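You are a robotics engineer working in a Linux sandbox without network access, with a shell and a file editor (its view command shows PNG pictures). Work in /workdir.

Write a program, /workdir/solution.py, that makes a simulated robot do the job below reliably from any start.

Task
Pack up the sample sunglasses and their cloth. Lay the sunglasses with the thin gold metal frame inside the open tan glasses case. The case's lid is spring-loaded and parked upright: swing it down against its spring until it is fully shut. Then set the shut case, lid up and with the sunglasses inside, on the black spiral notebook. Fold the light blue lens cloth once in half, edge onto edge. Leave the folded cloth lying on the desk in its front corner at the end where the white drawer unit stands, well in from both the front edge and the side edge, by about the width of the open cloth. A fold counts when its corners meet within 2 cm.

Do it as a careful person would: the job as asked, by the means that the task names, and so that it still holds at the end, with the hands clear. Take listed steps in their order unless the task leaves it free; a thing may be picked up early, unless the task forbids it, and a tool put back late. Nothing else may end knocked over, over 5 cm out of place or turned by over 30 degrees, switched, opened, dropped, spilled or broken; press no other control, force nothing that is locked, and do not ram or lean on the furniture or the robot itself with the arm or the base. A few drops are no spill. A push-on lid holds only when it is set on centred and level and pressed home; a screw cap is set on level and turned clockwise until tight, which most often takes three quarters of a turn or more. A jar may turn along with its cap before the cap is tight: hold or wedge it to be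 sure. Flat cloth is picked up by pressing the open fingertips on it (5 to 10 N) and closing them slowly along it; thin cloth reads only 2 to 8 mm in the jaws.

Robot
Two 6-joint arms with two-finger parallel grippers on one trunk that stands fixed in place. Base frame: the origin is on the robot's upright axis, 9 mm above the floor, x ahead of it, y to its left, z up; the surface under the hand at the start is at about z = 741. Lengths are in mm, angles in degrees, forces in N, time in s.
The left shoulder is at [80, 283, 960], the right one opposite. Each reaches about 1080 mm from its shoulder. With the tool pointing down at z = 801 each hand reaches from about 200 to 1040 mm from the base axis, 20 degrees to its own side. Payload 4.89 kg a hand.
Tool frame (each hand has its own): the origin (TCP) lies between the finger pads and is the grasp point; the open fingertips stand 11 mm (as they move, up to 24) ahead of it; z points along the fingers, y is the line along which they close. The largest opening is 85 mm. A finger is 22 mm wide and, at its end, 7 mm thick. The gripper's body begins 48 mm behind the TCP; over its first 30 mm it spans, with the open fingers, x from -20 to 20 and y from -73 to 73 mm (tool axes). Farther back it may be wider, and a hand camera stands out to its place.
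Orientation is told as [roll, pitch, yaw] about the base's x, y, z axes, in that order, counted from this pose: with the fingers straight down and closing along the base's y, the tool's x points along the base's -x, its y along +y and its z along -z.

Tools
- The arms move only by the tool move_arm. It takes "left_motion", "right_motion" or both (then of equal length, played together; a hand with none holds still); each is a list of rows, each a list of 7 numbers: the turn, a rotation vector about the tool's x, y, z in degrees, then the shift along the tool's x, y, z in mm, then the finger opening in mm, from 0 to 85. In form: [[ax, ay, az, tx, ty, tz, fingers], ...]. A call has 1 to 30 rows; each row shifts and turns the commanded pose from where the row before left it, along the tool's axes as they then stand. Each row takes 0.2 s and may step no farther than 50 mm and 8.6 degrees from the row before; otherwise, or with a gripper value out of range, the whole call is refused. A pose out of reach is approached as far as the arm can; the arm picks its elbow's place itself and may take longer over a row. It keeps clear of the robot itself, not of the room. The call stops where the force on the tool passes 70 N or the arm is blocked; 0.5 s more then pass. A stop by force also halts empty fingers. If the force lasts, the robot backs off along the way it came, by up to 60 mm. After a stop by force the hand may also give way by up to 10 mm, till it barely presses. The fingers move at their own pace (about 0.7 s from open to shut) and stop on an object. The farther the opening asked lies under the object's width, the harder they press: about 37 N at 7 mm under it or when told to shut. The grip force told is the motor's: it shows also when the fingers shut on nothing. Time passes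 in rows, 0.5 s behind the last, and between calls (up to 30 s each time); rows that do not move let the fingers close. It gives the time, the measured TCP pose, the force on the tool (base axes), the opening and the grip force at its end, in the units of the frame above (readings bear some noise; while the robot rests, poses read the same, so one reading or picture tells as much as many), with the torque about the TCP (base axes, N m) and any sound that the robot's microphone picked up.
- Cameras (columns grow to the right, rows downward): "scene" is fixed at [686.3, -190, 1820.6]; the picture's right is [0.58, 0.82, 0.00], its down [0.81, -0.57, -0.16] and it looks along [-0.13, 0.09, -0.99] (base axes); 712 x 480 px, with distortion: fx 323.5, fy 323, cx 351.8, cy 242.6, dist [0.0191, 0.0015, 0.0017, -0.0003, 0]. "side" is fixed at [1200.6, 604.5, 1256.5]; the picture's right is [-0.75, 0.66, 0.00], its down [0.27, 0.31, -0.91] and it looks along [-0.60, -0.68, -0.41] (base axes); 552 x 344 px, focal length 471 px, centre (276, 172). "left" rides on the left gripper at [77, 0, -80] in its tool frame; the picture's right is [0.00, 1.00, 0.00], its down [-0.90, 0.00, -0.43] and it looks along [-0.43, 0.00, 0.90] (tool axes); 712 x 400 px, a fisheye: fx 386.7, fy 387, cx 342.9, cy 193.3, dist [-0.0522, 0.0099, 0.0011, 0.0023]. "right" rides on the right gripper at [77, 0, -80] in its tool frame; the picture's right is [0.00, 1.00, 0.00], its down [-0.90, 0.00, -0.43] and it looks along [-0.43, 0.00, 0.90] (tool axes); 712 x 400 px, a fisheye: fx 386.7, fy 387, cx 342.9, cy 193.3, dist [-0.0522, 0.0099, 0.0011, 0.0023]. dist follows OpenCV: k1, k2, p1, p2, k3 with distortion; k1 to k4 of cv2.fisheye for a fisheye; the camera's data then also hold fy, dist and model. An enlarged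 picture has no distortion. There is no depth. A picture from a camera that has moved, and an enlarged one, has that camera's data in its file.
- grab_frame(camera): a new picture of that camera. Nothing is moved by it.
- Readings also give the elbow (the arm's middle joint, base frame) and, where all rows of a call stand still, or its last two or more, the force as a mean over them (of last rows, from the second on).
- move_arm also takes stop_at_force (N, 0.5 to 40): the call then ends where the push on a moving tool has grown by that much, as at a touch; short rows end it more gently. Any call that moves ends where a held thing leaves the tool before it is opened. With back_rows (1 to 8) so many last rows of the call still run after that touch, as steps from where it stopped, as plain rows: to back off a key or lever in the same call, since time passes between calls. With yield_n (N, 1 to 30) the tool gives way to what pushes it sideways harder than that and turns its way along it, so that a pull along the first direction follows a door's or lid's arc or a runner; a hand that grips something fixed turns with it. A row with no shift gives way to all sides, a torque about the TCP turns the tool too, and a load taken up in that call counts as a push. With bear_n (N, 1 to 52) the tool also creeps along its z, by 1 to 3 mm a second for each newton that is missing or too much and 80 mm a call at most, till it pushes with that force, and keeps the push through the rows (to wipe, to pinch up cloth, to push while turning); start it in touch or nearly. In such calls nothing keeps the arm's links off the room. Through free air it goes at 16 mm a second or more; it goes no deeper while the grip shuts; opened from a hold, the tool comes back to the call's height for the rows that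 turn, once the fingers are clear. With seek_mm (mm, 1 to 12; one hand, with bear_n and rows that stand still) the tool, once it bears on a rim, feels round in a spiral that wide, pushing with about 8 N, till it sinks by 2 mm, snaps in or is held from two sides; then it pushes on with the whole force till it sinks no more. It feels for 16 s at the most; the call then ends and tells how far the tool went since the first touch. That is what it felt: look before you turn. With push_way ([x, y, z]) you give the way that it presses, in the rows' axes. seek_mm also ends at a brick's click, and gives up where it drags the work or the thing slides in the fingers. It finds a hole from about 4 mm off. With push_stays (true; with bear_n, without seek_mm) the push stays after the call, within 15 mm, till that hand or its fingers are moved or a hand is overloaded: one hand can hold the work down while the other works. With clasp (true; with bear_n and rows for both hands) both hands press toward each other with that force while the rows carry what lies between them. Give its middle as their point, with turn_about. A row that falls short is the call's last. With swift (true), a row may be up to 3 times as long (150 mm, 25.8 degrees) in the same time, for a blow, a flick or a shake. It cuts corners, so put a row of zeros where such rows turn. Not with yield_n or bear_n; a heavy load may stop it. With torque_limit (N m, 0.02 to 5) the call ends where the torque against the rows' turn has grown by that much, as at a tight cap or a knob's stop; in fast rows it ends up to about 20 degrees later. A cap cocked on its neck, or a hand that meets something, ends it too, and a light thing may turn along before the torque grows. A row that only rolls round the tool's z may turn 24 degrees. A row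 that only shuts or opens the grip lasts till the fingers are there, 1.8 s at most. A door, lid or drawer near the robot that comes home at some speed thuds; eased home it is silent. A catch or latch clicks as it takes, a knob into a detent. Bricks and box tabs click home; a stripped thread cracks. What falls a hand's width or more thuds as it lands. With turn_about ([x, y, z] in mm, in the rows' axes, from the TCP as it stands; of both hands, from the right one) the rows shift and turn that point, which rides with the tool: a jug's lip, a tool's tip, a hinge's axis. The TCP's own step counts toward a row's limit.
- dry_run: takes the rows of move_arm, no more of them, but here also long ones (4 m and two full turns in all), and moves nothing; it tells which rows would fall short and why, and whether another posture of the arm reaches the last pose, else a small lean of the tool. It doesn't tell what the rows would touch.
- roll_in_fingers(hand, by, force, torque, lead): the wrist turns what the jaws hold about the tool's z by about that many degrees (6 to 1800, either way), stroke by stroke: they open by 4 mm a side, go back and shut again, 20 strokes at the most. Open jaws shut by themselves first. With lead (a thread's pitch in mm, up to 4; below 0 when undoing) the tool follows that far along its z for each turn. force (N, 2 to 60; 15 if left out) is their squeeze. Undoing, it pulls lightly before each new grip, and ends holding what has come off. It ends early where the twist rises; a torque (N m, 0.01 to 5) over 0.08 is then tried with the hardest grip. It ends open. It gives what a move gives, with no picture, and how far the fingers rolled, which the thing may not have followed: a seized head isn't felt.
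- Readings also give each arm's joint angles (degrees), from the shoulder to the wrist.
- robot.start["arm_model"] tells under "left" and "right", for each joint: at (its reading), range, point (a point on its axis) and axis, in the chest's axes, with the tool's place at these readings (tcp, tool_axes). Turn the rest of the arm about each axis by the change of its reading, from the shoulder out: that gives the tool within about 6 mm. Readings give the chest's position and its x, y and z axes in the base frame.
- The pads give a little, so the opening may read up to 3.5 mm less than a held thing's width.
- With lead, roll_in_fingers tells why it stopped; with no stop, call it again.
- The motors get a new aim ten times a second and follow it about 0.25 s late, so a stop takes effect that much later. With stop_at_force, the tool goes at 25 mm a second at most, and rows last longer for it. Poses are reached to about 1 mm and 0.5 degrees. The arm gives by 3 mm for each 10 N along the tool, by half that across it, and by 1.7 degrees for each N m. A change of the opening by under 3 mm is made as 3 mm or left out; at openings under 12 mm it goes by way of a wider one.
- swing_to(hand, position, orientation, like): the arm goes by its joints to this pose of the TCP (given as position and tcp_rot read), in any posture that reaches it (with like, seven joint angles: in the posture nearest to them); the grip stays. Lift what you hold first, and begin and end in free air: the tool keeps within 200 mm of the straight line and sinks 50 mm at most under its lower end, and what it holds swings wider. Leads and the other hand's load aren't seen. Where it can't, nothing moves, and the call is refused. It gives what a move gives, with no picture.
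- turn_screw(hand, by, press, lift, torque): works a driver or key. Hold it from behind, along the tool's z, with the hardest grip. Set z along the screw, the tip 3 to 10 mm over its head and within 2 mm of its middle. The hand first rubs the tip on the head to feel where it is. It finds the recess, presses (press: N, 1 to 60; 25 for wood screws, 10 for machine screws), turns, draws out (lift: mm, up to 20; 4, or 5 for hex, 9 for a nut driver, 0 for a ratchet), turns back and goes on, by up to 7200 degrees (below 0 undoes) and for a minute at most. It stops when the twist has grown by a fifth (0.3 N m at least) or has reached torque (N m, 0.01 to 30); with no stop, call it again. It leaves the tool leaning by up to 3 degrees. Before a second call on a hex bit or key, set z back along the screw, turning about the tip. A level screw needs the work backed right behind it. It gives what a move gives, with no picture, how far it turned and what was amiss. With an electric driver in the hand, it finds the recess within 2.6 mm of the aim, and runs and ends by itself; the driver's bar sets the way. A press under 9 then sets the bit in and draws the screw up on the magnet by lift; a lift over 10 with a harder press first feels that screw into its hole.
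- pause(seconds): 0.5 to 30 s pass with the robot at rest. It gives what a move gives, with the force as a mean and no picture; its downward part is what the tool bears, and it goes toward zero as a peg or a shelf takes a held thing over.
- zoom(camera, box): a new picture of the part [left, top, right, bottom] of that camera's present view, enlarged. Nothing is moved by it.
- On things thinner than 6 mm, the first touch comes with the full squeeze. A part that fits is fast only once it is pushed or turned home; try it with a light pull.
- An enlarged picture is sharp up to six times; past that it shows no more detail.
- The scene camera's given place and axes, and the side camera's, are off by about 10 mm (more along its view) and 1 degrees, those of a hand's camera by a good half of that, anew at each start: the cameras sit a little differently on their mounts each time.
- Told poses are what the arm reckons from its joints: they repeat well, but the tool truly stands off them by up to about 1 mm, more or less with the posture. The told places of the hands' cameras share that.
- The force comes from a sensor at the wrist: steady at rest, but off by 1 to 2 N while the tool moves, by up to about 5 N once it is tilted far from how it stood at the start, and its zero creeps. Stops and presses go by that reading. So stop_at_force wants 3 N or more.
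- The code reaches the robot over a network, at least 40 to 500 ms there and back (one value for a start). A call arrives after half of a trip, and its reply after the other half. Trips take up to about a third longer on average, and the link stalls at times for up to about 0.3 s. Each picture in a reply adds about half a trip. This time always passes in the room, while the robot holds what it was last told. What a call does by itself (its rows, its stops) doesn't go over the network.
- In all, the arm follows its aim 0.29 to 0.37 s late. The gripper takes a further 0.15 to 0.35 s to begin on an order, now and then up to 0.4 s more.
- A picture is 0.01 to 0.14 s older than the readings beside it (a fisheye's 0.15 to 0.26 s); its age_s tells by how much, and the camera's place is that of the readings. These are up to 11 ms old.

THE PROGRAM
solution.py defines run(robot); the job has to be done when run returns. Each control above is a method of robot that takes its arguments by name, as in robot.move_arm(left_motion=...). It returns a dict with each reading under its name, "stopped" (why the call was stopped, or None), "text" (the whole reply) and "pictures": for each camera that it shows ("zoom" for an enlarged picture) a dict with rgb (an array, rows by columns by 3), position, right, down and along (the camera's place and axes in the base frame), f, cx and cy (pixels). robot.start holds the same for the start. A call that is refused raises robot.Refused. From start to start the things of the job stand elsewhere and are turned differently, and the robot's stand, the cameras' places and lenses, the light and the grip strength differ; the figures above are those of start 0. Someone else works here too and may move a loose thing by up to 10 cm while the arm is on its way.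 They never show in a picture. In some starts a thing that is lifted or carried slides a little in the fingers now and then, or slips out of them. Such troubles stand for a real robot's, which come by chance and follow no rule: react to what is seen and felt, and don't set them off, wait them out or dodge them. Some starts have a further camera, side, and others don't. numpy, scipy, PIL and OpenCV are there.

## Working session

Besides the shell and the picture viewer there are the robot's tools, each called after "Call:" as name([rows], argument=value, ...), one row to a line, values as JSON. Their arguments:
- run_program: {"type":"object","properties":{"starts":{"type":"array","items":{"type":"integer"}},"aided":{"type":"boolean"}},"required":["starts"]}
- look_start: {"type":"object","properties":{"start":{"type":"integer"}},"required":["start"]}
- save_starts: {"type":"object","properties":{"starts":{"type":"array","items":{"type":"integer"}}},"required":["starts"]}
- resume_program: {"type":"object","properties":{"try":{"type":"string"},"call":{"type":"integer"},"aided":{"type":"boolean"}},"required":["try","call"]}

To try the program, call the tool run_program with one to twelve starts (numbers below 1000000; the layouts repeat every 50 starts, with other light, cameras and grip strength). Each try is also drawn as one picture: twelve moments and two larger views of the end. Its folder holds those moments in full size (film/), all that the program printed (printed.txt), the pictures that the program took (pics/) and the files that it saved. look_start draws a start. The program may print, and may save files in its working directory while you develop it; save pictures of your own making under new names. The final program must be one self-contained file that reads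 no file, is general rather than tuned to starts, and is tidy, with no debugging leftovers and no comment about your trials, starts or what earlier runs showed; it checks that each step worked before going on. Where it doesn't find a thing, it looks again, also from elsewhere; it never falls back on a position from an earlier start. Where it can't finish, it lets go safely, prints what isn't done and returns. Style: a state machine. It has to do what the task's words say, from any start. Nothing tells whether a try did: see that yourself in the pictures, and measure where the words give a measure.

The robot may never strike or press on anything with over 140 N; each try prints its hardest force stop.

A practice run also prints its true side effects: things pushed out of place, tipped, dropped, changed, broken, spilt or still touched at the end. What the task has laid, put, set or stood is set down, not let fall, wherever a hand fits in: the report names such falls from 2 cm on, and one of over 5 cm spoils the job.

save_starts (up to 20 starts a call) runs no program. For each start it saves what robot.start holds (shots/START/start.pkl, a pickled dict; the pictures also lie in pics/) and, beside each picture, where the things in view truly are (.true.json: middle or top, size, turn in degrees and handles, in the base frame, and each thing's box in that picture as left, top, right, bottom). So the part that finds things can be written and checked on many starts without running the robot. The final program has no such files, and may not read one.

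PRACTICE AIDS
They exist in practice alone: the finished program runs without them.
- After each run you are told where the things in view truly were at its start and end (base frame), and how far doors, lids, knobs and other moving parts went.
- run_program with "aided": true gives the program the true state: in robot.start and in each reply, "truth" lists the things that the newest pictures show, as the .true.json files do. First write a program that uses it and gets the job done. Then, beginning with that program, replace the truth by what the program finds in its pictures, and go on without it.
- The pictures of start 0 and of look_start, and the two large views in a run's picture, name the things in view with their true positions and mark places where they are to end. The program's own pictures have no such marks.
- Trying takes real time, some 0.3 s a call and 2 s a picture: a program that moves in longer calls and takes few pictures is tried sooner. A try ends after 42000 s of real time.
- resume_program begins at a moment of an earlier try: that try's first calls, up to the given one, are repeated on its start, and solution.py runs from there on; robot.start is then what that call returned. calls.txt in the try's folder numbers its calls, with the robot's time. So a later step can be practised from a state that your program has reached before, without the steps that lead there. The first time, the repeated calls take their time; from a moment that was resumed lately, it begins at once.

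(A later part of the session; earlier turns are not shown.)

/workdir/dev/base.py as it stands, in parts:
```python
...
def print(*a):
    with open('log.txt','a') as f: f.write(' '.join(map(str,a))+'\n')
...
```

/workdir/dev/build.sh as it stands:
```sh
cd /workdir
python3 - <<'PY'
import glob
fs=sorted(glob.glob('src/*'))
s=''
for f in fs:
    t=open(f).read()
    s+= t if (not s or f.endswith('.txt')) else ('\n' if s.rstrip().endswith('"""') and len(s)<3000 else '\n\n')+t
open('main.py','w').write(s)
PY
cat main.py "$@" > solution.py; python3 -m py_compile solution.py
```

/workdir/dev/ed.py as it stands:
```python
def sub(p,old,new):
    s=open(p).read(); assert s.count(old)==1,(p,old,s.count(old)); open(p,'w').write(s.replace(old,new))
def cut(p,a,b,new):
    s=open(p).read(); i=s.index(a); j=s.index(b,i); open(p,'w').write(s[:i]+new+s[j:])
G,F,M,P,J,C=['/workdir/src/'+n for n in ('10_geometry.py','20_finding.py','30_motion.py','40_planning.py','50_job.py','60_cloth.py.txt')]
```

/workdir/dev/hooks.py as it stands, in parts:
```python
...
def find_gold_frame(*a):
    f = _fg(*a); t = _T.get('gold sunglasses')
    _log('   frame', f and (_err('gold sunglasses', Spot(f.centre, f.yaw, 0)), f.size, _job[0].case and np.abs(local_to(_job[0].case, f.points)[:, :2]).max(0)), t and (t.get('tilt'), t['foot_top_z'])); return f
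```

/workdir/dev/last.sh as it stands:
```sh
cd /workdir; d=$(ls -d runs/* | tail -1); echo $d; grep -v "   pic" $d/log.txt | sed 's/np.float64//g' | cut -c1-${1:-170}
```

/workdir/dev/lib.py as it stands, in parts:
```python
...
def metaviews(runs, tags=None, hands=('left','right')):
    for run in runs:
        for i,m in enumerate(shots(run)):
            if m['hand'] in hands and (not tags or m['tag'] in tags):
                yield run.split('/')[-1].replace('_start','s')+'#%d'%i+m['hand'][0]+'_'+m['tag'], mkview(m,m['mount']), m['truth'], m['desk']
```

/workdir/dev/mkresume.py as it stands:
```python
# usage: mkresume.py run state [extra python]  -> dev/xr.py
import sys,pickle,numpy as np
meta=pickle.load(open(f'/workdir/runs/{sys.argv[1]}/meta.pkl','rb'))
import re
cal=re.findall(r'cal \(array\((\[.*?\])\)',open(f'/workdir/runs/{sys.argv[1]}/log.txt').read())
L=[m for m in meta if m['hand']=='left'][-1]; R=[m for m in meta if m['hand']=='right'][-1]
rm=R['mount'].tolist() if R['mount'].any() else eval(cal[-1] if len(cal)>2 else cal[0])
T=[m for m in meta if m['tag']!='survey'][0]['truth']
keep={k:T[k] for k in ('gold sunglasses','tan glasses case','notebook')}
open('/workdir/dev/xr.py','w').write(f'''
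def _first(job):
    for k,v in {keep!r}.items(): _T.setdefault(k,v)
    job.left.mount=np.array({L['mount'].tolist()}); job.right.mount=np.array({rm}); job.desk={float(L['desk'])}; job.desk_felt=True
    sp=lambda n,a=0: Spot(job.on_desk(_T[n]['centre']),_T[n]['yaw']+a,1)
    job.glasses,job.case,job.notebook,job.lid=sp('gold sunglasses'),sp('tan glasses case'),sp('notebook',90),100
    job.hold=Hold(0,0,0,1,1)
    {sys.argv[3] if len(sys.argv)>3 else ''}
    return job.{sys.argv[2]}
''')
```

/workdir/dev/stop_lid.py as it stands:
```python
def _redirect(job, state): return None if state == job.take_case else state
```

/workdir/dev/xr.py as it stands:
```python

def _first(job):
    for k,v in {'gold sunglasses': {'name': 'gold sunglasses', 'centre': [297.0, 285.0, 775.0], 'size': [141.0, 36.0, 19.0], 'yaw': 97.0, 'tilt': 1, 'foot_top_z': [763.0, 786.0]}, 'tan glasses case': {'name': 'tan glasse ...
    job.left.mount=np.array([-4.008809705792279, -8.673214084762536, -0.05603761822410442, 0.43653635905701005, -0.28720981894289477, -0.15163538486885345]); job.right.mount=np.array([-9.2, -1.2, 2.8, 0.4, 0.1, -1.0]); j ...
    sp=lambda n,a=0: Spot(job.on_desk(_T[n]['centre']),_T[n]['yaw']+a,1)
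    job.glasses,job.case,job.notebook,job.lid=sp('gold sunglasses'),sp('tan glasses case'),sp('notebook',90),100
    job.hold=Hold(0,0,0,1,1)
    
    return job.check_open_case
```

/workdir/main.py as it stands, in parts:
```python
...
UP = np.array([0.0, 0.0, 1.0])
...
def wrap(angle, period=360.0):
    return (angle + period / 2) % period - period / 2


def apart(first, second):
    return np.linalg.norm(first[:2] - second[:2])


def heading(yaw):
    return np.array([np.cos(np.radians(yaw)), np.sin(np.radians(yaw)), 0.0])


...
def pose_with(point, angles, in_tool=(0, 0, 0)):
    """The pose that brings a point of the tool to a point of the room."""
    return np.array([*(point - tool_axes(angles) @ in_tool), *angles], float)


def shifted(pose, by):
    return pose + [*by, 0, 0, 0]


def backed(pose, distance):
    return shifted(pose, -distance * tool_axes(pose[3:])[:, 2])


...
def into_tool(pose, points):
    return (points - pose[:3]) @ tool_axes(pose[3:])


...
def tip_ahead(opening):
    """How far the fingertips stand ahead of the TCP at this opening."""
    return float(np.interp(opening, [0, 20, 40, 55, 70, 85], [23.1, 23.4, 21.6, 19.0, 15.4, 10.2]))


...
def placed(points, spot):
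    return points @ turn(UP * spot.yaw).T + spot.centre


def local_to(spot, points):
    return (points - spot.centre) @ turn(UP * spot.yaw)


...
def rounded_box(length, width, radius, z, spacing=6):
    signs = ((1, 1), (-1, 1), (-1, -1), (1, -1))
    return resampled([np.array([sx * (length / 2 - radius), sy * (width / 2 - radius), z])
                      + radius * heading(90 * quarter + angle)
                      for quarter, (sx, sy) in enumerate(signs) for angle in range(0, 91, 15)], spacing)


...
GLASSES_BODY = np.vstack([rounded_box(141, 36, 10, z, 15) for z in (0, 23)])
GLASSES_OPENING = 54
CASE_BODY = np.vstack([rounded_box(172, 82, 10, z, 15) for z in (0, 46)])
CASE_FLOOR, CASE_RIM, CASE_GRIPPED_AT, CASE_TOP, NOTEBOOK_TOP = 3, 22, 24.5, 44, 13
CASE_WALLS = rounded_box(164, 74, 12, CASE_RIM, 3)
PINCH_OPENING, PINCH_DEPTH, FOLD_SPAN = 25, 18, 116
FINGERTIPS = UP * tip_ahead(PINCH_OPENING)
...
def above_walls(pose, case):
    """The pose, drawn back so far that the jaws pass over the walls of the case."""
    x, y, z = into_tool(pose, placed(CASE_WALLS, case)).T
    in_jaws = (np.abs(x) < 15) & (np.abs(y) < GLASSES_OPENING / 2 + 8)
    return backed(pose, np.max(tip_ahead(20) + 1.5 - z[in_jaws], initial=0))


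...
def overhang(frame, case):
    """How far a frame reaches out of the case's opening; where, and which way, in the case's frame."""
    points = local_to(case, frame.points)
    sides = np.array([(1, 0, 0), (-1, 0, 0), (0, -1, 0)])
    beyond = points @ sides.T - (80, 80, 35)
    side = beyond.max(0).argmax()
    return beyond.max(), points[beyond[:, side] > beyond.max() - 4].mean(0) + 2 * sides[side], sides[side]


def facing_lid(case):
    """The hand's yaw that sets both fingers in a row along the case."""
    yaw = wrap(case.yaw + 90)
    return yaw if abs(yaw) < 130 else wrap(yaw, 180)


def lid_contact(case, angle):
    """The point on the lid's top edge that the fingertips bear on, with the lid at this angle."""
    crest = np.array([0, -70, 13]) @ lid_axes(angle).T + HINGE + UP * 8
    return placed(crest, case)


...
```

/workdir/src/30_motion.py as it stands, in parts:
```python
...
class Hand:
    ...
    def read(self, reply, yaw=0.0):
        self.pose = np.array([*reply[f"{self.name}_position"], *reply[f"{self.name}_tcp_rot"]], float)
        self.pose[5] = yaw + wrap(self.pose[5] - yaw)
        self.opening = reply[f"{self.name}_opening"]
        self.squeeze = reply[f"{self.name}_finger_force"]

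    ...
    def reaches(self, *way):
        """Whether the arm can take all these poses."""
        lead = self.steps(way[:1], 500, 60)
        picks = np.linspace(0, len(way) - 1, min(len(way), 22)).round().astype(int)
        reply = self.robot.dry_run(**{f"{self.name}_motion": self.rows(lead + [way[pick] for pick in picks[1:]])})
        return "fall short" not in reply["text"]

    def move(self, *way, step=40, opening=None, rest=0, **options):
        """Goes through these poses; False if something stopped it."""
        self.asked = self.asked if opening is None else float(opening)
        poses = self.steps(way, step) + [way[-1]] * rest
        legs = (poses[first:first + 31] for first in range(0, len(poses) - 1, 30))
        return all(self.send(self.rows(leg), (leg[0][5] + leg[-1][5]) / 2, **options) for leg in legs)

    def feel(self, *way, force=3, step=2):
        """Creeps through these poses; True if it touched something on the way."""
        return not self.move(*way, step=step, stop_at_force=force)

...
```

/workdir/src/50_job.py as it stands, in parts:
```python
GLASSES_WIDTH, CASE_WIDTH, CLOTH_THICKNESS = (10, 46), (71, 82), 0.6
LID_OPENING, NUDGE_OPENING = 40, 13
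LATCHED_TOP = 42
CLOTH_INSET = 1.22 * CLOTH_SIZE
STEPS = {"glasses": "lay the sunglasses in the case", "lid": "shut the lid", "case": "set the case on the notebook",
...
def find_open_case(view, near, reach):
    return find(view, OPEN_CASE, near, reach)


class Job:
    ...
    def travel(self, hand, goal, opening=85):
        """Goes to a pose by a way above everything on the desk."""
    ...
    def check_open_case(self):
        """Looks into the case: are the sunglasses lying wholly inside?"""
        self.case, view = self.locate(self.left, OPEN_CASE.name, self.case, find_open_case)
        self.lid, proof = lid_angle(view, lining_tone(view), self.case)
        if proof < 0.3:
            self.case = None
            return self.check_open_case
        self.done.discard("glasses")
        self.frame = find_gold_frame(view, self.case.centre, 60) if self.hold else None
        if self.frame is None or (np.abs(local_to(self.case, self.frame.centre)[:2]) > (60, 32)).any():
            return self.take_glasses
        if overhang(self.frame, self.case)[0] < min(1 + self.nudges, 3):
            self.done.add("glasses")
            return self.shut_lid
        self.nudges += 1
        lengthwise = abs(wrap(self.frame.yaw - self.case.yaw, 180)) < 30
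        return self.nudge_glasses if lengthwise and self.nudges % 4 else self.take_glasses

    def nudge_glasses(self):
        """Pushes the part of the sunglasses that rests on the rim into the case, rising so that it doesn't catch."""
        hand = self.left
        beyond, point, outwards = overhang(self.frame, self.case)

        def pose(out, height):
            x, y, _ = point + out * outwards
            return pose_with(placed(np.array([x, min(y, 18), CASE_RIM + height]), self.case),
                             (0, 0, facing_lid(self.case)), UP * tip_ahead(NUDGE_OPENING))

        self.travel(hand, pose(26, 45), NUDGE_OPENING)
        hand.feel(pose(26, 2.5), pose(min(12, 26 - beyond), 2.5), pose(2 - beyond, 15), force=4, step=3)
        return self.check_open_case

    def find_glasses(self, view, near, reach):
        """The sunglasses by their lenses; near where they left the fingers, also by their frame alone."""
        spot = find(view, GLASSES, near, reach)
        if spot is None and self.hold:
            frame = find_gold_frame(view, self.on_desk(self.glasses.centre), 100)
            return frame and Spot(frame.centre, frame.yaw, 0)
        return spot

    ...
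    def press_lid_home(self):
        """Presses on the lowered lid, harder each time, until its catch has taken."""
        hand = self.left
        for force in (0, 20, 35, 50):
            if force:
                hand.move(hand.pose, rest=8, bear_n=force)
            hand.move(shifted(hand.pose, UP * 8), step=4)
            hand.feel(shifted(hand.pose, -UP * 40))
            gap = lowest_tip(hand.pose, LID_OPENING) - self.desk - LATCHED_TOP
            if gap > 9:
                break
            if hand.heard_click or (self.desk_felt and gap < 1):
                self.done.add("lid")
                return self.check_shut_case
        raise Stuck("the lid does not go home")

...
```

Call:
resume_program(try="024_start29", call=38, aided=true)

```text
start 29: the program ran to its end; ended at 342 s after 109 calls; force stops 0; side effects: none; picture: runs/027_start29/film.png
truly, at the start (base frame, mm): gold sunglasses middle [297.0, 285.0, 775.0], turned 97.0 degrees; tan case top [483.0, 315.0, 761.0], turned -125.0 degrees; tan case lid middle [533.0, 280.0, 817.0], turned to 100.0 degrees (shut 0.0, open 100.0); tan glasses case middle [483.0, 315.0, 769.0], turned -125.0 degrees; notebook middle [434.0, 114.0, 765.0], turned 102.0 degrees; lens cloth middle [490.0, -114.0, 759.0], its own corners [[404.0, -51.0, 759.0], [427.0, -200.0, 759.0], [575.0, -176.0, 759.0], [552.0, -28.0, 759.0]], 100% lying open; desk right corner top [490.0, -119.0, 758.0], turned -85.0 degrees; caliper slide middle [680.0, -34.0, 762.0], slid to 0.0 (shut 0.0, open 150.0); caliper middle [683.0, -101.0, 761.0], turned -85.0 degrees; eraser middle [674.0, 73.0, 765.0], turned -15.0 degrees; black felt pen middle [832.0, 582.0, 764.0], turned -44.0 degrees;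 black felt pen cap middle [717.0, 225.0, 765.0], turned -115.0 degrees; sunglasses sketch middle [810.0, 683.0, 759.0], its own corners [[634.0, 700.0, 759.0], [750.0, 517.0, 759.0], [986.0, 666.0, 759.0], [871.0, 849.0, 759.0]], 100% lying open
truly, at the end (base frame, mm): gold sunglasses middle [609.0, 408.0, 782.0], turned 40.0 degrees; tan case top [615.0, 429.0, 761.0], turned -143.0 degrees; tan case lid middle [651.0, 380.0, 817.0], turned to 100.0 degrees (shut 0.0, open 100.0); tan glasses case middle [615.0, 429.0, 769.0], turned -143.0 degrees; notebook middle [434.0, 114.0, 765.0], turned 102.0 degrees; lens cloth middle [490.0, -114.0, 759.0], its own corners [[404.0, -51.0, 759.0], [427.0, -200.0, 759.0], [575.0, -176.0, 759.0], [552.0, -28.0, 759.0]], 100% lying open; desk right corner top [490.0, -119.0, 758.0], turned -85.0 degrees; gold sunglasses inner arm middle [591.0, 407.0, 774.0], turned to -0.0 degrees (shut 0.0, open 86.0); gold sunglasses outer arm middle [609.0, 425.0, 763.0], turned to 4.9 degrees (shut 0.0, open 86.0); black felt pen cap middle [717.0, 225.0, 765.0], turned -115.0 degrees; ruler roller middle [827.0, 339.0, 767.0], turned to 0.1 degrees (shut 0.0, open 360.0); rolling ruler middle [844.0, 351.0, 769.0], turned -56.0 degrees; eraser middle [674.0, 73.0, 765.0], turned -15.0 degrees; black felt pen middle [832.0, 582.0, 764.0], turned -44.0 degrees; sports frame study sheet middle [895.0, 398.0, 759.0], its own corners [[743.0, 488.0, 759.0], [769.0, 273.0, 759.0], [1046.0, 307.0, 759.0], [1020.0, 522.0, 759.0]], 100% lying open
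truly, parts that move: tan case lid turns from 0 (shut) to 100 (open) degrees: 100 at the start, 99.4 to 100 on the way, 100 at the end; caliper slide slides from 0 (shut) to 150 (open) mm: 0 at the start, 0 to 0 on the way, 0 at the end; gold sunglasses inner arm turns from 0 (shut) to 86 (open) degrees: -0 at the start, -0 to -0 on the way, -0 at the end; gold sunglasses outer arm turns from 0 (shut) to 86 (open) degrees: 5 at the start, 4.9 to 5.1 on the way, 4.9 at the end; ruler roller turns from 0 (shut) to 360 (open) degrees: 0.1 at the start, 0.1 to 0.1 on the way, 0.1 at the end
Stopped because no progress at 'check_open_case'. Not done: lay the sunglasses in the case; shut the lid; set the case on the notebook; fold the cloth and leave it in the desk's corner.
```

```bash
cd /workdir && bash dev/last.sh | grep -A12 "STATE press_lid"
```

```text
(no output)
```

```bash
cd /workdir && bash dev/last.sh | grep "runs\|STATE [nts]\|frame\|END\|STUCK\|INHAND" | head -24; bash dev/last.sh | grep -m1 -A9 "STATE nudge";  bash dev/last.sh | grep -m1 -A24 "STATE take_gl"
```

```text
runs/027_start29
   frame ('[474.  295.4 759.3] 67.8 score 0.00 err [ 0.8 -0.8 -0.2]', array([145.1,  42. ]), array([95. , 28.5])) (7, [764.0, 801.0])
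STATE nudge_glasses desk 759.3 100 
   frame ('[490.2 314.5 759.3] 64.4 score 0.00 err [ 1.  -0.9 -0.6]', array([144.2,  41.4]), array([89.4, 29.2])) (7, [764.0, 800.0])
STATE nudge_glasses desk 759.3 100 
   frame ('[502.1 327.  759.3] 62.1 score 0.00 err [ 1.4 -0.5 -0.9]', array([144.6,  41.5]), array([89.6, 28.1])) (7, [764.0, 800.0])
STATE nudge_glasses desk 759.3 100 
   frame ('[512.6 338.4 759.3] 59.0 score 0.00 err [ 0.1  0.5 -1. ]', array([144.4,  41.1]), array([89.3, 29.3])) (7, [764.0, 800.0])
STATE take_glasses desk 759.3 100 
      INHAND gold sunglasses [29.3 -0.7 34.5] -2 7
      INHAND gold sunglasses [29.3 -0.7 34.5] -2 7
   frame ('[513.2 338.  759.3] 59.8 score 0.00 err [ 0.1 -0.1 -0.2]', array([144.9,  41.1]), array([89.9, 26.3])) (7, [764.0, 800.0])
STATE nudge_glasses desk 759.3 100 
   frame ('[523.4 348.4 759.3] 56.9 score 0.00 err [ 0.5 -0.1 -1.1]', array([145.,  41.]), array([89.6, 28.4])) (7, [764.0, 800.0])
STATE nudge_glasses desk 759.3 100 
   frame ('[536.3 360.7 759.3] 53.5 score 0.00 err [ 0.8  0.1 -1.5]', array([144.6,  41.1]), array([89.2, 27.8])) (7, [764.0, 800.0])
STATE nudge_glasses desk 759.3 100 
   frame ('[548.6 371.1 759.3] 51.3 score 0.00 err [ 1.2  0.2 -1.7]', array([144.7,  41.8]), array([89.1, 29.9])) (7, [764.0, 800.0])
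STATE take_glasses desk 759.3 100 
   frame ('[548.9 370.6 759.3] 52.7 score 0.00 err [ 1.  -0.4 -0.3]', array([145.4,  41.3]), array([89.7, 27.8])) (7, [764.0, 800.0])
STATE nudge_glasses desk 759.3 100 
   frame ('[562.2 379.4 759.3] 49.3 score 0.00 err [ 1.2  0.8 -0.7]', array([144.5,  41.6]), array([89. , 29.8])) (7, [764.0, 800.0])
STATE nudge_glasses desk 759.3 100 
   frame ('[572.5 386.7 759.3] 45.8 score 0.00 err [ 0.2  0.8 -2.2]', array([144.,  41.]), array([89. , 30.4])) (7, [764.0, 800.0])
STATE nudge_glasses desk 759.3 100 
  91.5 l [419.5, 212.9, 849.9] [0.0, -0.1, -35.2] F [-0.5, 0.2, 0.1] open 12.4 0.0  
  98.6 l [440.9, 242.8, 816.5] [-0.1, -0.1, -35.1] F [-1.0, 0.2, -0.4] open 12.4 0.0 {'stop_at_force': 4} 
      MOVED gold sunglasses [473. 295. 782.] [489. 313. 782.] 65.0 7 
      MOVED tan case lid [533. 280. 817.] [544. 292. 817.] None None 100.0
      MOVED tan glasses case [483. 315. 769.] [495. 329. 769.] -127.0 0 
  99.8 l [442.1, 244.8, 817.8] [-0.1, -0.1, -35.1] F [-1.4, 0.2, -0.9] open 12.4 0.0 {'stop_at_force': 4} 
STATE check_open_case desk 759.3 100 
  101.7 l [441.7, 244.8, 909.5] [0.0, -0.1, -35.1] F [-0.4, 1.0, -0.9] open 12.4 0.2  
  104.3 l [534.5, 315.8, 980.4] [-0.1, 17.3, 0.2] F [0.2, 0.3, -1.3] open 85.1 0.1  
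STATE take_glasses desk 759.3 100 
  136.9 l [523.5, 295.0, 980.1] [-0.2, 16.8, 0.1] F [0.1, -0.4, -1.0] open 85.1 0.0  
   find gold sunglasses [515.  338.  759.3] 60.7 score 0.80 err [ 1.  -1.8  0.7]
  139.6 l [566.3, 337.5, 980.4] [0.3, 17.1, -0.3] F [0.1, -0.2, -1.3] open 85.1 0.1  
   find gold sunglasses [513.3 337.9 759.3] 60.1 score 0.69 err [ 0.1 -0.3  0.1]
  145.3 l [514.0, 370.5, 913.0] [-16.0, 0.0, 60.4] F [-0.1, 1.2, -0.1] open 54.1 0.1  
   find gold sunglasses [513.9 338.6 759.3] 61.0 score 0.80 err [ 1.  -0.5  1. ]
  151.1 l [515.0, 371.3, 828.3] [-16.0, 0.0, 60.8] F [-0.3, 0.4, 0.2] open 54.1 0.0 {'stop_at_force': 6} 
   find gold sunglasses [514.  338.  759.3] 61.7 score 0.82 err [ 0.4 -0.8  1.7]
  153.1 l [514.0, 370.7, 827.4] [-16.0, 0.1, 61.5] F [-0.8, 1.6, -0.2] open 54.1 0.0  
  155.6 l [517.6, 369.5, 815.0] [-15.9, 0.1, 62.0] F [-0.5, 1.4, -0.1] open 54.1 0.0 {'stop_at_force': 3} 
  156.8 l [518.2, 368.6, 815.2] [-15.9, 0.1, 61.5] F [-1.1, 1.0, -0.4] open 54.1 0.1  
  159.7 l [517.9, 368.5, 815.1] [-16.1, -0.2, 61.5] F [-1.3, 1.7, -0.2] open 32.0 0.0  
  162.0 l [517.9, 368.5, 815.1] [-16.1, -0.2, 61.5] F [-1.0, 1.4, -0.1] open 28.1 0.1  
  164.4 l [517.9, 368.5, 815.1] [-16.1, -0.2, 61.5] F [-1.0, 1.4, 0.0] open 23.9 0.0  
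  166.5 l [517.9, 368.5, 815.1] [-16.1, -0.2, 61.5] F [-1.4, 1.7, 0.2] open 20.0 0.1  
  168.8 l [517.8, 368.5, 815.1] [-16.1, -0.2, 61.5] F [-1.5, 1.6, 0.1] open 16.1 0.3  
  170.6 l [517.9, 368.5, 815.1] [-16.1, -0.2, 61.5] F [-1.1, 1.7, 0.2] open 12.0 0.2  
      INHAND gold sunglasses [29.3 -0.7 34.5] -2 7
      INHAND gold sunglasses [29.3 -0.7 34.5] -2 7
STATE free_left_hand desk 759.3 100 
  172.8 l [517.9, 368.5, 815.1] [-16.1, -0.2, 61.5] F [-1.1, 1.5, 0.0] open 22.1 0.1  
  175.1 l [509.3, 372.7, 848.7] [-16.1, -0.2, 61.5] F [-1.0, 0.9, -1.3] open 22.1 0.1  
  176.8 l [497.7, 379.2, 896.8] [-16.1, -0.2, 61.5] F [-1.6, 0.5, -1.5] open 22.1 0.1  
STATE check_open_case desk 759.3 100 
```

```bash
cd /workdir && python3 - <<'EOF'
exec(open('dev/ed.py').read())
cut(J,"    def nudge_glasses(self):","    def find_glasses",'''    def nudge_glasses(self):
        """Eases the part of the sunglasses that rests on the rim into the case."""
        hand = self.left
        ways = (nudging_way(self.frame, self.case, lean) for lean in (35, 24))
        way = next((way for way in ways if hand.reaches(*way)), None)
        if way is None:
            return self.take_glasses
        self.travel(hand, way[0], NUDGE_OPENING)
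        hand.feel(*way[1:], force=4, step=3)
        return self.check_open_case

''')
sub(J,"LID_OPENING, NUDGE_OPENING = 40, 13\nLATCHED_TOP = 42\n","LID_OPENING, LATCHED_TOP = 40, 42\n")
sub(P,"GLASSES_OPENING = 54","GLASSES_OPENING, NUDGE_OPENING = 54, 60")
sub(P,"def lid_contact(",'''def nudging_way(frame, case, lean):
    """The way on which the pad of the lower finger of a leaning hand lifts an overhanging frame inwards."""
    beyond, point, outwards = overhang(frame, case)
    yaw = facing_lid(case) if outwards[0] else wrap(case.yaw, 180)
    finger = np.sign(outwards @ heading(yaw + 90 - case.yaw))
    edge = np.array([point[0], min(point[1], 18), CASE_RIM]) - beyond * outwards
    stops = [(beyond + 14, 45), (beyond + 14, -3), (7, -3), (0, 9), (-12, 13), (-7, 45)]
    return [pose_with(placed(edge + out * outwards + up * UP, case), (-lean * finger, 0, yaw),
                      (0, finger * NUDGE_OPENING / 2, tip_ahead(NUDGE_OPENING))) for out, up in stops]


def lid_contact(''')
sub(P,"""    in_jaws = (np.abs(x) < 15) & (np.abs(y) < GLASSES_OPENING / 2 + 8)
    return backed(pose, np.max(tip_ahead(20) + 1.5 - z[in_jaws], initial=0))""","""    return backed(pose, max([0] + [tip_ahead(2 * abs(y) - 14) + 1 - z for x, y, z in walls
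                                   if abs(x) < 14 and abs(y) < GLASSES_OPENING / 2 + 7]))""")
sub(P,"    x, y, z = into_tool(pose, placed(CASE_WALLS, case)).T\n","    walls = into_tool(pose, placed(CASE_WALLS, case))\n")
EOF
bash dev/build.sh dev/hooks.py dev/xr.py dev/stop_lid.py
```

```text
(no output)
```

Call:
resume_program(try="024_start29", call=38, aided=true)

```text
start 29: the program ran to its end; ended at 141 s after 22 calls; force stops 0; side effects: none; picture: runs/028_start29/film.png
truly, at the start (base frame, mm): gold sunglasses middle [297.0, 285.0, 775.0], turned 97.0 degrees; tan case top [483.0, 315.0, 761.0], turned -125.0 degrees; tan case lid middle [533.0, 280.0, 817.0], turned to 100.0 degrees (shut 0.0, open 100.0); tan glasses case middle [483.0, 315.0, 769.0], turned -125.0 degrees; notebook middle [434.0, 114.0, 765.0], turned 102.0 degrees; lens cloth middle [490.0, -114.0, 759.0], its own corners [[404.0, -51.0, 759.0], [427.0, -200.0, 759.0], [575.0, -176.0, 759.0], [552.0, -28.0, 759.0]], 100% lying open; desk right corner top [490.0, -119.0, 758.0], turned -85.0 degrees; caliper slide middle [680.0, -34.0, 762.0], slid to 0.0 (shut 0.0, open 150.0); caliper middle [683.0, -101.0, 761.0], turned -85.0 degrees; eraser middle [674.0, 73.0, 765.0], turned -15.0 degrees; black felt pen middle [832.0, 582.0, 764.0], turned -44.0 degrees; black felt pen cap middle [717.0, 225.0, 765.0], turned -115.0 degrees; sunglasses sketch middle [810.0, 683.0, 759.0], its own corners [[634.0, 700.0, 759.0], [750.0, 517.0, 759.0], [986.0, 666.0, 759.0], [871.0, 849.0, 759.0]], 100% lying open
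truly, at the end (base frame, mm): gold sunglasses middle [498.0, 303.0, 777.0], turned 69.0 degrees; tan case top [490.0, 310.0, 761.0], turned -125.0 degrees; tan case lid middle [490.0, 310.0, 795.0], turned to -0.0 degrees (shut 0.0, open 100.0); tan glasses case middle [490.0, 310.0, 769.0], turned -125.0 degrees; notebook middle [434.0, 114.0, 765.0], turned 102.0 degrees; lens cloth middle [490.0, -114.0, 759.0], its own corners [[404.0, -51.0, 759.0], [427.0, -200.0, 759.0], [575.0, -176.0, 759.0], [552.0, -28.0, 759.0]], 100% lying open; desk right corner top [490.0, -119.0, 758.0], turned -85.0 degrees; black felt pen cap middle [717.0, 225.0, 765.0], turned -115.0 degrees; eraser middle [674.0, 73.0, 765.0], turned -15.0 degrees; ruler roller middle [827.0, 339.0, 767.0], turned to 0.1 degrees (shut 0.0, open 360.0); rolling ruler middle [844.0, 351.0, 769.0], turned -56.0 degrees; sports frame study sheet middle [895.0, 398.0, 759.0], its own corners [[743.0, 488.0, 759.0], [769.0, 273.0, 759.0], [1046.0, 307.0, 759.0], [1020.0, 522.0, 759.0]], 100% lying open; caliper slide middle [680.0, -34.0, 762.0], slid to 0.0 (shut 0.0, open 150.0); black felt pen middle [832.0, 582.0, 764.0], turned -44.0 degrees
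truly, parts that move: tan case lid turns from 0 (shut) to 100 (open) degrees: 100 at the start, -0 to 100 on the way, -0 at the end; caliper slide slides from 0 (shut) to 150 (open) mm: 0 at the start, 0 to 0 on the way, 0 at the end; gold sunglasses inner arm turns from 0 (shut) to 86 (open) degrees: -0 at the start, -0 to -0 on the way, -0 at the end; gold sunglasses outer arm turns from 0 (shut) to 86 (open) degrees: 5 at the start, 1.2 to 5 on the way, 1.3 at the end; ruler roller turns from 0 (shut) to 360 (open) degrees: 0.1 at the start, 0.1 to 0.1 on the way, 0.1 at the end
```

```bash
cd /workdir && bash dev/last.sh | grep "runs\|STATE [nts]\|frame\|END\|STUCK\|INHAND" | head -14; bash dev/last.sh | grep -m1 -A8 "STATE nudge"; bash dev/last.sh | grep -A12 "STATE press_lid"
```

```text
runs/028_start29
   frame ('[474.  295.3 759.3] 67.4 score 0.00 err [ 0.6 -0.8 -0.6]', array([145.1,  41.7]), array([95. , 28.4])) (7, [764.0, 801.0])
STATE nudge_glasses desk 759.3 100 
   frame ('[484.5 312.2 759.3] 67.4 score 0.00 err [ 2.2  0.3 -1.6]', array([143.8,  41.2]), array([75., 29.])) (1, [766.0, 788.0])
STATE shut_lid desk 759.3 100 
END 140.6 {'check_open_case': 2, 'nudge_glasses': 1, 'shut_lid': 1, 'press_lid_home': 1, 'check_shut_case': 1}
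STATE nudge_glasses desk 759.3 100 
  92.4 l [435.1, 233.9, 857.6] [35.2, -0.1, -35.0] F [-1.0, 1.5, -0.3] open 60.5 0.0  
  99.5 l [452.8, 259.5, 823.4] [34.7, 0.1, -35.0] F [-1.2, 0.9, -1.6] open 60.5 0.0 {'stop_at_force': 4} 
      MOVED gold sunglasses [473. 295. 782.] [482. 308. 782.] 69.0 7 
  103.6 l [456.7, 263.0, 859.0] [34.7, 0.1, -35.0] F [-0.2, 1.1, -1.5] open 60.5 0.0 {'stop_at_force': 4} 
      MOVED gold sunglasses [482. 308. 782.] [484. 310. 777.] 69.0 1 
STATE check_open_case desk 759.3 100 
  105.2 l [456.5, 263.0, 909.3] [34.7, 0.1, -35.0] F [-0.5, 1.2, -1.4] open 60.5 0.2  
  108.3 l [533.5, 315.5, 980.1] [0.0, 16.8, -0.4] F [0.7, -0.7, -1.0] open 85.1 0.1  
STATE press_lid_home desk 759.3 100 
  130.4 l [463.9, 330.0, 830.7] [0.0, -0.3, -34.9] F [-0.6, 1.0, -0.6] open 40.0 0.1  
  132.6 l [464.0, 330.0, 822.9] [0.0, -0.2, -34.9] F [-0.5, 0.1, 0.0] open 40.0 0.1 {'stop_at_force': 3} stopped in row 6 (left hand): the force on the tool changed by as
STATE check_shut_case desk 759.3 100 
  134.4 l [463.8, 330.0, 909.4] [0.0, -0.3, -34.9] F [0.3, 1.1, -1.3] open 40.0 0.0  
  137.0 l [483.9, 113.7, 980.4] [0.0, 17.1, 0.0] F [0.2, 0.1, -0.6] open 85.1 0.1  
   find shut case [487.7 296.8 772.3] 55.7 score 0.90 err [12.1  5.7  0.7]
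   find notebook [434.4 115.7 759.3] 12.3 score 0.89 err [-0.8 -1.6  0.3]
  140.6 l [534.3, 316.2, 980.0] [0.0, 17.1, 0.0] F [0.2, -0.2, -1.2] open 85.1 0.0  
   find shut case [491.7 310.9 759.3] 56.1 score 0.88 err [-1.7  0.8  1.1]
   find shut case [490.2 302.4 772.3] 56.9 score 0.82 err [6.1 4.5 1.9]
END 140.6 {'check_open_case': 2, 'nudge_glasses': 1, 'shut_lid': 1, 'press_lid_home': 1, 'check_shut_case': 1}
```

```bash
cd /workdir && grep " 138.9 s" runs/025_start29/calls.txt; grep -A3 "bear_n" runs/028_start29/log.txt | cut -c1-150; grep SOUND runs/028_start29/log.txt;  python3 dev/mkresume.py 024_start29 press_lid_home && bash dev/build.sh dev/hooks.py dev/xr.py dev/stop_lid.py; grep -h -A3 "l \[.*bear_n': 5" runs/02[04]*/log.txt | grep "MOVED tan case lid" | awk '{printf "%s ", $NF}'
```

```text
57 138.9 s move_arm
  123.3 l [478.3, 319.4, 870.6] [0.1, 0.1, -34.9] F [0.0, 0.6, 0.2] open 40.0 0.1 {'bear_n': 5} 
      MOVED gold sunglasses [484. 310. 777.] [487. 307. 777.] 69.0 1 
      MOVED tan case lid [533. 280. 817.] [504. 301. 818.] None None 42.8
      MOVED tan glasses case [483. 315. 769.] [487. 312. 769.] -125.0 0 
      SOUND ['click'] True
42.3 42.0 42.9 46.6 45.0 44.8 47.2 44.6 45.3 42.9 14.6 46.6 46.1 45.1 47.1 44.8 45.8 42.9 45.9 
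```

Call:
resume_program(try="025_start29", call=57, aided=true)

```text
start 29: the program ran to its end; ended at 168 s after 13 calls; force stops 0; side effects: none; picture: runs/029_start29/film.png
truly, at the start (base frame, mm): gold sunglasses middle [297.0, 285.0, 775.0], turned 97.0 degrees; tan case top [483.0, 315.0, 761.0], turned -125.0 degrees; tan case lid middle [533.0, 280.0, 817.0], turned to 100.0 degrees (shut 0.0, open 100.0); tan glasses case middle [483.0, 315.0, 769.0], turned -125.0 degrees; notebook middle [434.0, 114.0, 765.0], turned 102.0 degrees; lens cloth middle [490.0, -114.0, 759.0], its own corners [[404.0, -51.0, 759.0], [427.0, -200.0, 759.0], [575.0, -176.0, 759.0], [552.0, -28.0, 759.0]], 100% lying open; desk right corner top [490.0, -119.0, 758.0], turned -85.0 degrees; caliper slide middle [680.0, -34.0, 762.0], slid to 0.0 (shut 0.0, open 150.0); caliper middle [683.0, -101.0, 761.0], turned -85.0 degrees; eraser middle [674.0, 73.0, 765.0], turned -15.0 degrees; black felt pen middle [832.0, 582.0, 764.0], turned -44.0 degrees; black felt pen cap middle [717.0, 225.0, 765.0], turned -115.0 degrees; sunglasses sketch middle [810.0, 683.0, 759.0], its own corners [[634.0, 700.0, 759.0], [750.0, 517.0, 759.0], [986.0, 666.0, 759.0], [871.0, 849.0, 759.0]], 100% lying open
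truly, at the end (base frame, mm): gold sunglasses middle [494.0, 309.0, 777.0], turned 67.0 degrees; tan case top [495.0, 319.0, 761.0], turned -125.0 degrees; tan case lid middle [496.0, 319.0, 797.0], turned to 2.0 degrees (shut 0.0, open 100.0); tan glasses case middle [495.0, 319.0, 769.0], turned -125.0 degrees; notebook middle [434.0, 114.0, 765.0], turned 102.0 degrees; lens cloth middle [490.0, -114.0, 759.0], its own corners [[404.0, -51.0, 759.0], [427.0, -200.0, 759.0], [575.0, -176.0, 759.0], [552.0, -28.0, 759.0]], 100% lying open; desk right corner top [490.0, -119.0, 758.0], turned -85.0 degrees; gold sunglasses inner arm middle [479.0, 301.0, 768.0], turned to -0.0 degrees (shut 0.0, open 86.0); gold sunglasses outer arm middle [486.0, 325.0, 763.0], turned to 1.0 degrees (shut 0.0, open 86.0); black felt pen cap middle [717.0, 225.0, 765.0], turned -115.0 degrees; eraser middle [674.0, 73.0, 765.0], turned -15.0 degrees; ruler roller middle [827.0, 339.0, 767.0], turned to 0.1 degrees (shut 0.0, open 360.0); rolling ruler middle [844.0, 351.0, 769.0], turned -56.0 degrees
truly, parts that move: tan case lid turns from 0 (shut) to 100 (open) degrees: 100 at the start, 2 to 100 on the way, 2 at the end; caliper slide slides from 0 (shut) to 150 (open) mm: 0 at the start, 0 to 0 on the way, 0 at the end; gold sunglasses inner arm turns from 0 (shut) to 86 (open) degrees: -0 at the start, -0 to -0 on the way, -0 at the end; gold sunglasses outer arm turns from 0 (shut) to 86 (open) degrees: 5 at the start, 0.9 to 5.1 on the way, 1 at the end; ruler roller turns from 0 (shut) to 360 (open) degrees: 0.1 at the start, 0.1 to 0.1 on the way, 0.1 at the end
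Stopped because the lid does not go home. Not done: lay the sunglasses in the case; shut the lid; set the case on the notebook; fold the cloth and leave it in the desk's corner.
```

```bash
cd /workdir && bash dev/last.sh | head -14; grep -l " 14.6$" runs/02[04]*/log.txt; grep -h -A14 "STATE shut_lid" runs/024_start30/log.txt | cut -c1-140
```

```text
runs/029_start29
STATE press_lid_home desk 759.3 100 
  140.3 l [469.7, 337.5, 833.6] [0.1, -0.1, -36.1] F [-0.7, 1.2, -1.5] open 39.6 0.0  
  142.5 l [470.2, 337.5, 826.0] [0.1, -0.1, -36.1] F [-0.2, 0.7, 0.6] open 39.6 0.0 {'stop_at_force': 3} stopped in row 6 (left hand): the force on the tool changed by as
  146.1 l [470.8, 337.4, 825.6] [0.1, 0.0, -36.0] F [-2.2, 1.8, 21.4] open 38.4 4.7 {'bear_n': 20} 
  147.7 l [470.3, 337.3, 826.6] [0.1, 0.0, -36.0] F [-0.3, 1.2, 1.9] open 36.1 0.1  
  149.1 l [470.3, 337.3, 826.7] [0.1, 0.0, -36.0] F [0.1, 0.7, -0.2] open 36.1 0.3 {'stop_at_force': 3} stopped in row 3 (left hand): the force on the tool changed by as 
  152.5 l [471.1, 337.5, 823.1] [0.1, -0.1, -36.1] F [-4.6, -0.1, 40.5] open 46.0 13.9 {'bear_n': 35} 
  154.6 l [471.5, 337.7, 826.1] [0.1, 0.0, -36.1] F [-0.8, 0.0, 23.8] open 33.6 7.3  
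  155.8 l [471.9, 337.8, 826.8] [0.0, 0.2, -36.1] F [0.6, 3.1, 6.8] open 31.3 2.2 {'stop_at_force': 3} stopped in row 1 (left hand): the force on the tool changed by as m
  159.4 l [471.5, 337.5, 825.1] [0.1, 0.1, -36.2] F [-5.8, 0.0, 49.7] open 39.1 13.8 {'bear_n': 50} 
  162.2 l [471.7, 337.5, 823.7] [0.2, 0.0, -36.2] F [-0.9, -0.3, 26.4] open 46.5 7.9  
      MOVED gold sunglasses [493. 308. 777.] [496. 310. 777.] 67.0 1 
  163.3 l [471.3, 337.6, 826.0] [0.0, 0.0, -36.2] F [0.3, 0.4, -0.1] open 40.7 0.1 {'stop_at_force': 3} stopped in row 1 (left hand): the force on the tool changed by as 
runs/020_start28/log.txt
STATE shut_lid desk 747.1 100 
  96.9 l [431.9, 161.4, 895.4] [0.0, -0.3, -57.7] F [0.1, 0.0, 0.7] open 40.4 0.1  
   pic 14
   fit 120 moved [0.1 0.3] -0.0 score 0.98
  98.4 l [432.9, 161.2, 880.0] [0.1, 0.3, -57.7] F [0.0, 0.0, 1.0] open 40.4 0.0  
  100.9 l [433.2, 161.0, 866.7] [0.1, 0.3, -57.7] F [0.2, -0.1, 1.0] open 40.4 0.1 {'stop_at_force': 3} stopped in row 9 (left hand): the fo
  107.3 l [394.3, 221.1, 861.1] [0.0, -0.3, -57.7] F [0.1, -0.1, 1.4] open 40.4 0.0 {'bear_n': 5} 
      MOVED gold sunglasses [393. 217. 768.] [391. 221. 768.] 28.0 55 
      MOVED tan case lid [430. 165. 804.] [410. 195. 807.] None None 46.6
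  112.8 l [385.6, 236.8, 810.8] [0.0, -0.2, -57.7] F [0.5, -0.3, 1.7] open 40.4 0.0 {'stop_at_force': 8} stopped in row 23 (left hand): the 
      SOUND ['click, thud']
      MOVED gold sunglasses [391. 221. 768.] [404. 209. 765.] 26.0 1 
      MOVED tan case lid [410. 195. 807.] [399. 212. 783.] None None -0.0
      MOVED tan glasses case [397. 217. 757.] [399. 212. 757.] -148.0 0 
  114.0 l [385.4, 236.7, 818.0] [0.0, -0.2, -57.7] F [-0.1, 0.3, 0.3] open 40.4 0.1  
```

```bash
cd /workdir && python3 - <<'EOF'
exec(open('dev/ed.py').read())
cut(J,"        if overhang(self.frame, self.case)[0] <","    def nudge_glasses",'''        beyond = (np.abs(local_to(self.case, self.frame.points)[:, :2]) - CASE_OPENING).max()
        if beyond < min(self.nudges - 3.5, 1.5):
            self.done.add("glasses")
            return self.shut_lid
        self.nudges += 1
        if abs(wrap(self.frame.yaw - self.case.yaw, 180)) > 30 or self.nudges % 5 == 0:
            return self.take_glasses
        return self.nudge_glasses if overhang(self.frame, self.case)[0] > 3 else self.centre_glasses

    def centre_glasses(self):
        """Rests the fingertips on the sunglasses and draws them clear of the walls, where the lid would pinch them."""
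        hand = self.left
        offset = self.case.centre - self.frame.centre
        point = placed(np.minimum(local_to(self.case, self.frame.centre), (60, 15, 0)), self.case)
        touch = pose_with(point + UP * 12, (0, 0, facing_lid(self.case)), UP * tip_ahead(NUDGE_OPENING))
        self.travel(hand, shifted(touch, UP * 50), NUDGE_OPENING)
        if hand.feel(touch):
            goal = hand.pose + [*offset, 0, 0, wrap(self.case.yaw - self.frame.yaw, 180)]
            hand.move(hand.pose, hand.pose, goal, step=2, bear_n=2)
        return self.check_open_case

''')
sub(J,"for force in (0, 20, 35, 50):","for force in (0, 16, 24, 32):")
sub(J,"hand.move(shifted(hand.pose, UP * 8), step=4)","hand.move(shifted(hand.pose, UP * (8 + force / 2)), step=4)")
sub(P,"CASE_WALLS = rounded_box(164, 74, 12, CASE_RIM, 3)\n","CASE_WALLS, CASE_OPENING = rounded_box(164, 74, 12, CASE_RIM, 3), np.array([80, 35])\n")
sub(P,"beyond = points @ sides.T - (80, 80, 35)","beyond = points @ sides.T - CASE_OPENING[[0, 0, 1]]")
EOF
grep -B4 "STATE shut_lid" runs/025_start29/log.txt | head -1; grep " 11[0-9]\.. s" runs/025_start29/calls.txt; python3 dev/mkresume.py 024_start29 check_open_case && bash dev/build.sh dev/hooks.py dev/xr.py dev/stop_lid.py;  grep -h -B1 "STATE shut_lid" runs/024*/log.txt | grep frame | sed 's/.*array//' | tr '\n' ' '; cd dev; python3 - <<'EOF'
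from lib import *
R=sorted(glob.glob('/workdir/runs/01[45]*')+glob.glob('/workdir/runs/020*'))
print()
for n,v,T,z in metaviews(R,('check_open_case',)):
    if 'gold sunglasses' not in T: continue
    t=T['tan glasses case']; c=np.array([*t['centre'][:2],z]); g=np.array(T['gold sunglasses']['centre'])
    if apart(c,g)>30: continue
    cs=find_open_case(v,c,40); f=find_gold_frame(v,c,60); p=local_to(cs,f.points)[:,:2]
    print(n[3:6],p.min(0).round(),p.max(0).round(),end='; ')
EOF
```

```text
  119.0 l [541.5, 323.3, 979.6] [0.1, 17.1, 0.2] F [-0.1, 0.1, -1.5] open 85.1 0.0  
48 114.4 s move_arm
49 116.3 s move_arm
50 119.0 s move_arm
51 119.4 s grab_frame

s0# [-74. -19.] [68. 22.]; s12 [-81. -22.] [60. 19.]; s9# [-80. -22.] [61. 19.]; s13 [-72. -19.] [70. 26.]; s14 [-71. -21.] [70. 17.]; s20 [-73. -19.] [70. 21.]; s25 [-74. -17.] [68. 23.]; s26 [-71. -21.] [71. 17.]; s34 [-58.  -4.] [85. 31.]; s36 [-73. -21.] [70. 18.]; s8# [-72. -20.] [70. 25.]; s15 [-71. -22.] [70. 18.]; s16 [-74. -20.] [68. 25.]; s16 [-73. -20.] [68. 25.]; s16 [-73. -20.] [68. 25.]; s17 [-72. -20.] [70. 24.]; s17 [-72. -19.] [70. 24.]; s17 [-72. -19.] [69. 24.]; s18 [-74. -20.] [68. 23.]; s19 [-74. -21.] [68. 18.]; s21 [-73. -20.] [68. 20.]; s23 [-72. -20.] [69. 24.]; s24 [-74. -18.] [67. 22.]; s25 [-73. -19.] [70. 24.]; s27 [-67. -19.] [75. 20.]; s28 [-79. -18.] [64. 25.]; 
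```

Call:
resume_program(try="025_start29", call=50, aided=true)

```text
start 29: the program ran to its end; ended at 170 s after 21 calls; force stops 0; side effects: none; picture: runs/030_start29/film.png
truly, at the start (base frame, mm): gold sunglasses middle [297.0, 285.0, 775.0], turned 97.0 degrees; tan case top [483.0, 315.0, 761.0], turned -125.0 degrees; tan case lid middle [533.0, 280.0, 817.0], turned to 100.0 degrees (shut 0.0, open 100.0); tan glasses case middle [483.0, 315.0, 769.0], turned -125.0 degrees; notebook middle [434.0, 114.0, 765.0], turned 102.0 degrees; lens cloth middle [490.0, -114.0, 759.0], its own corners [[404.0, -51.0, 759.0], [427.0, -200.0, 759.0], [575.0, -176.0, 759.0], [552.0, -28.0, 759.0]], 100% lying open; desk right corner top [490.0, -119.0, 758.0], turned -85.0 degrees; caliper slide middle [680.0, -34.0, 762.0], slid to 0.0 (shut 0.0, open 150.0); caliper middle [683.0, -101.0, 761.0], turned -85.0 degrees; eraser middle [674.0, 73.0, 765.0], turned -15.0 degrees; black felt pen middle [832.0, 582.0, 764.0], turned -44.0 degrees; black felt pen cap middle [717.0, 225.0, 765.0], turned -115.0 degrees; sunglasses sketch middle [810.0, 683.0, 759.0], its own corners [[634.0, 700.0, 759.0], [750.0, 517.0, 759.0], [986.0, 666.0, 759.0], [871.0, 849.0, 759.0]], 100% lying open
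truly, at the end (base frame, mm): gold sunglasses middle [500.0, 313.0, 777.0], turned 62.0 degrees; tan case top [497.0, 317.0, 761.0], turned -126.0 degrees; tan case lid middle [497.0, 317.0, 795.0], turned to -0.0 degrees (shut 0.0, open 100.0); tan glasses case middle [497.0, 317.0, 769.0], turned -126.0 degrees; notebook middle [434.0, 114.0, 765.0], turned 102.0 degrees; lens cloth middle [490.0, -114.0, 759.0], its own corners [[404.0, -51.0, 759.0], [427.0, -200.0, 759.0], [575.0, -176.0, 759.0], [552.0, -28.0, 759.0]], 100% lying open; desk right corner top [490.0, -119.0, 758.0], turned -85.0 degrees; black felt pen cap middle [717.0, 225.0, 765.0], turned -115.0 degrees; ruler roller middle [827.0, 339.0, 767.0], turned to 0.1 degrees (shut 0.0, open 360.0); eraser middle [674.0, 73.0, 765.0], turned -15.0 degrees; rolling ruler middle [844.0, 351.0, 769.0], turned -56.0 degrees; sports frame study sheet middle [895.0, 398.0, 759.0], its own corners [[743.0, 488.0, 759.0], [769.0, 273.0, 759.0], [1046.0, 307.0, 759.0], [1020.0, 522.0, 759.0]], 100% lying open; black felt pen middle [832.0, 582.0, 764.0], turned -44.0 degrees; caliper slide middle [680.0, -34.0, 762.0], slid to 0.0 (shut 0.0, open 150.0)
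truly, parts that move: tan case lid turns from 0 (shut) to 100 (open) degrees: 100 at the start, -0 to 100 on the way, -0 at the end; caliper slide slides from 0 (shut) to 150 (open) mm: 0 at the start, 0 to 0 on the way, 0 at the end; gold sunglasses inner arm turns from 0 (shut) to 86 (open) degrees: -0 at the start, -0 to -0 on the way, -0 at the end; gold sunglasses outer arm turns from 0 (shut) to 86 (open) degrees: 5 at the start, 0.8 to 5.1 on the way, 1.3 at the end; ruler roller turns from 0 (shut) to 360 (open) degrees: 0.1 at the start, 0.1 to 0.1 on the way, 0.1 at the end
```

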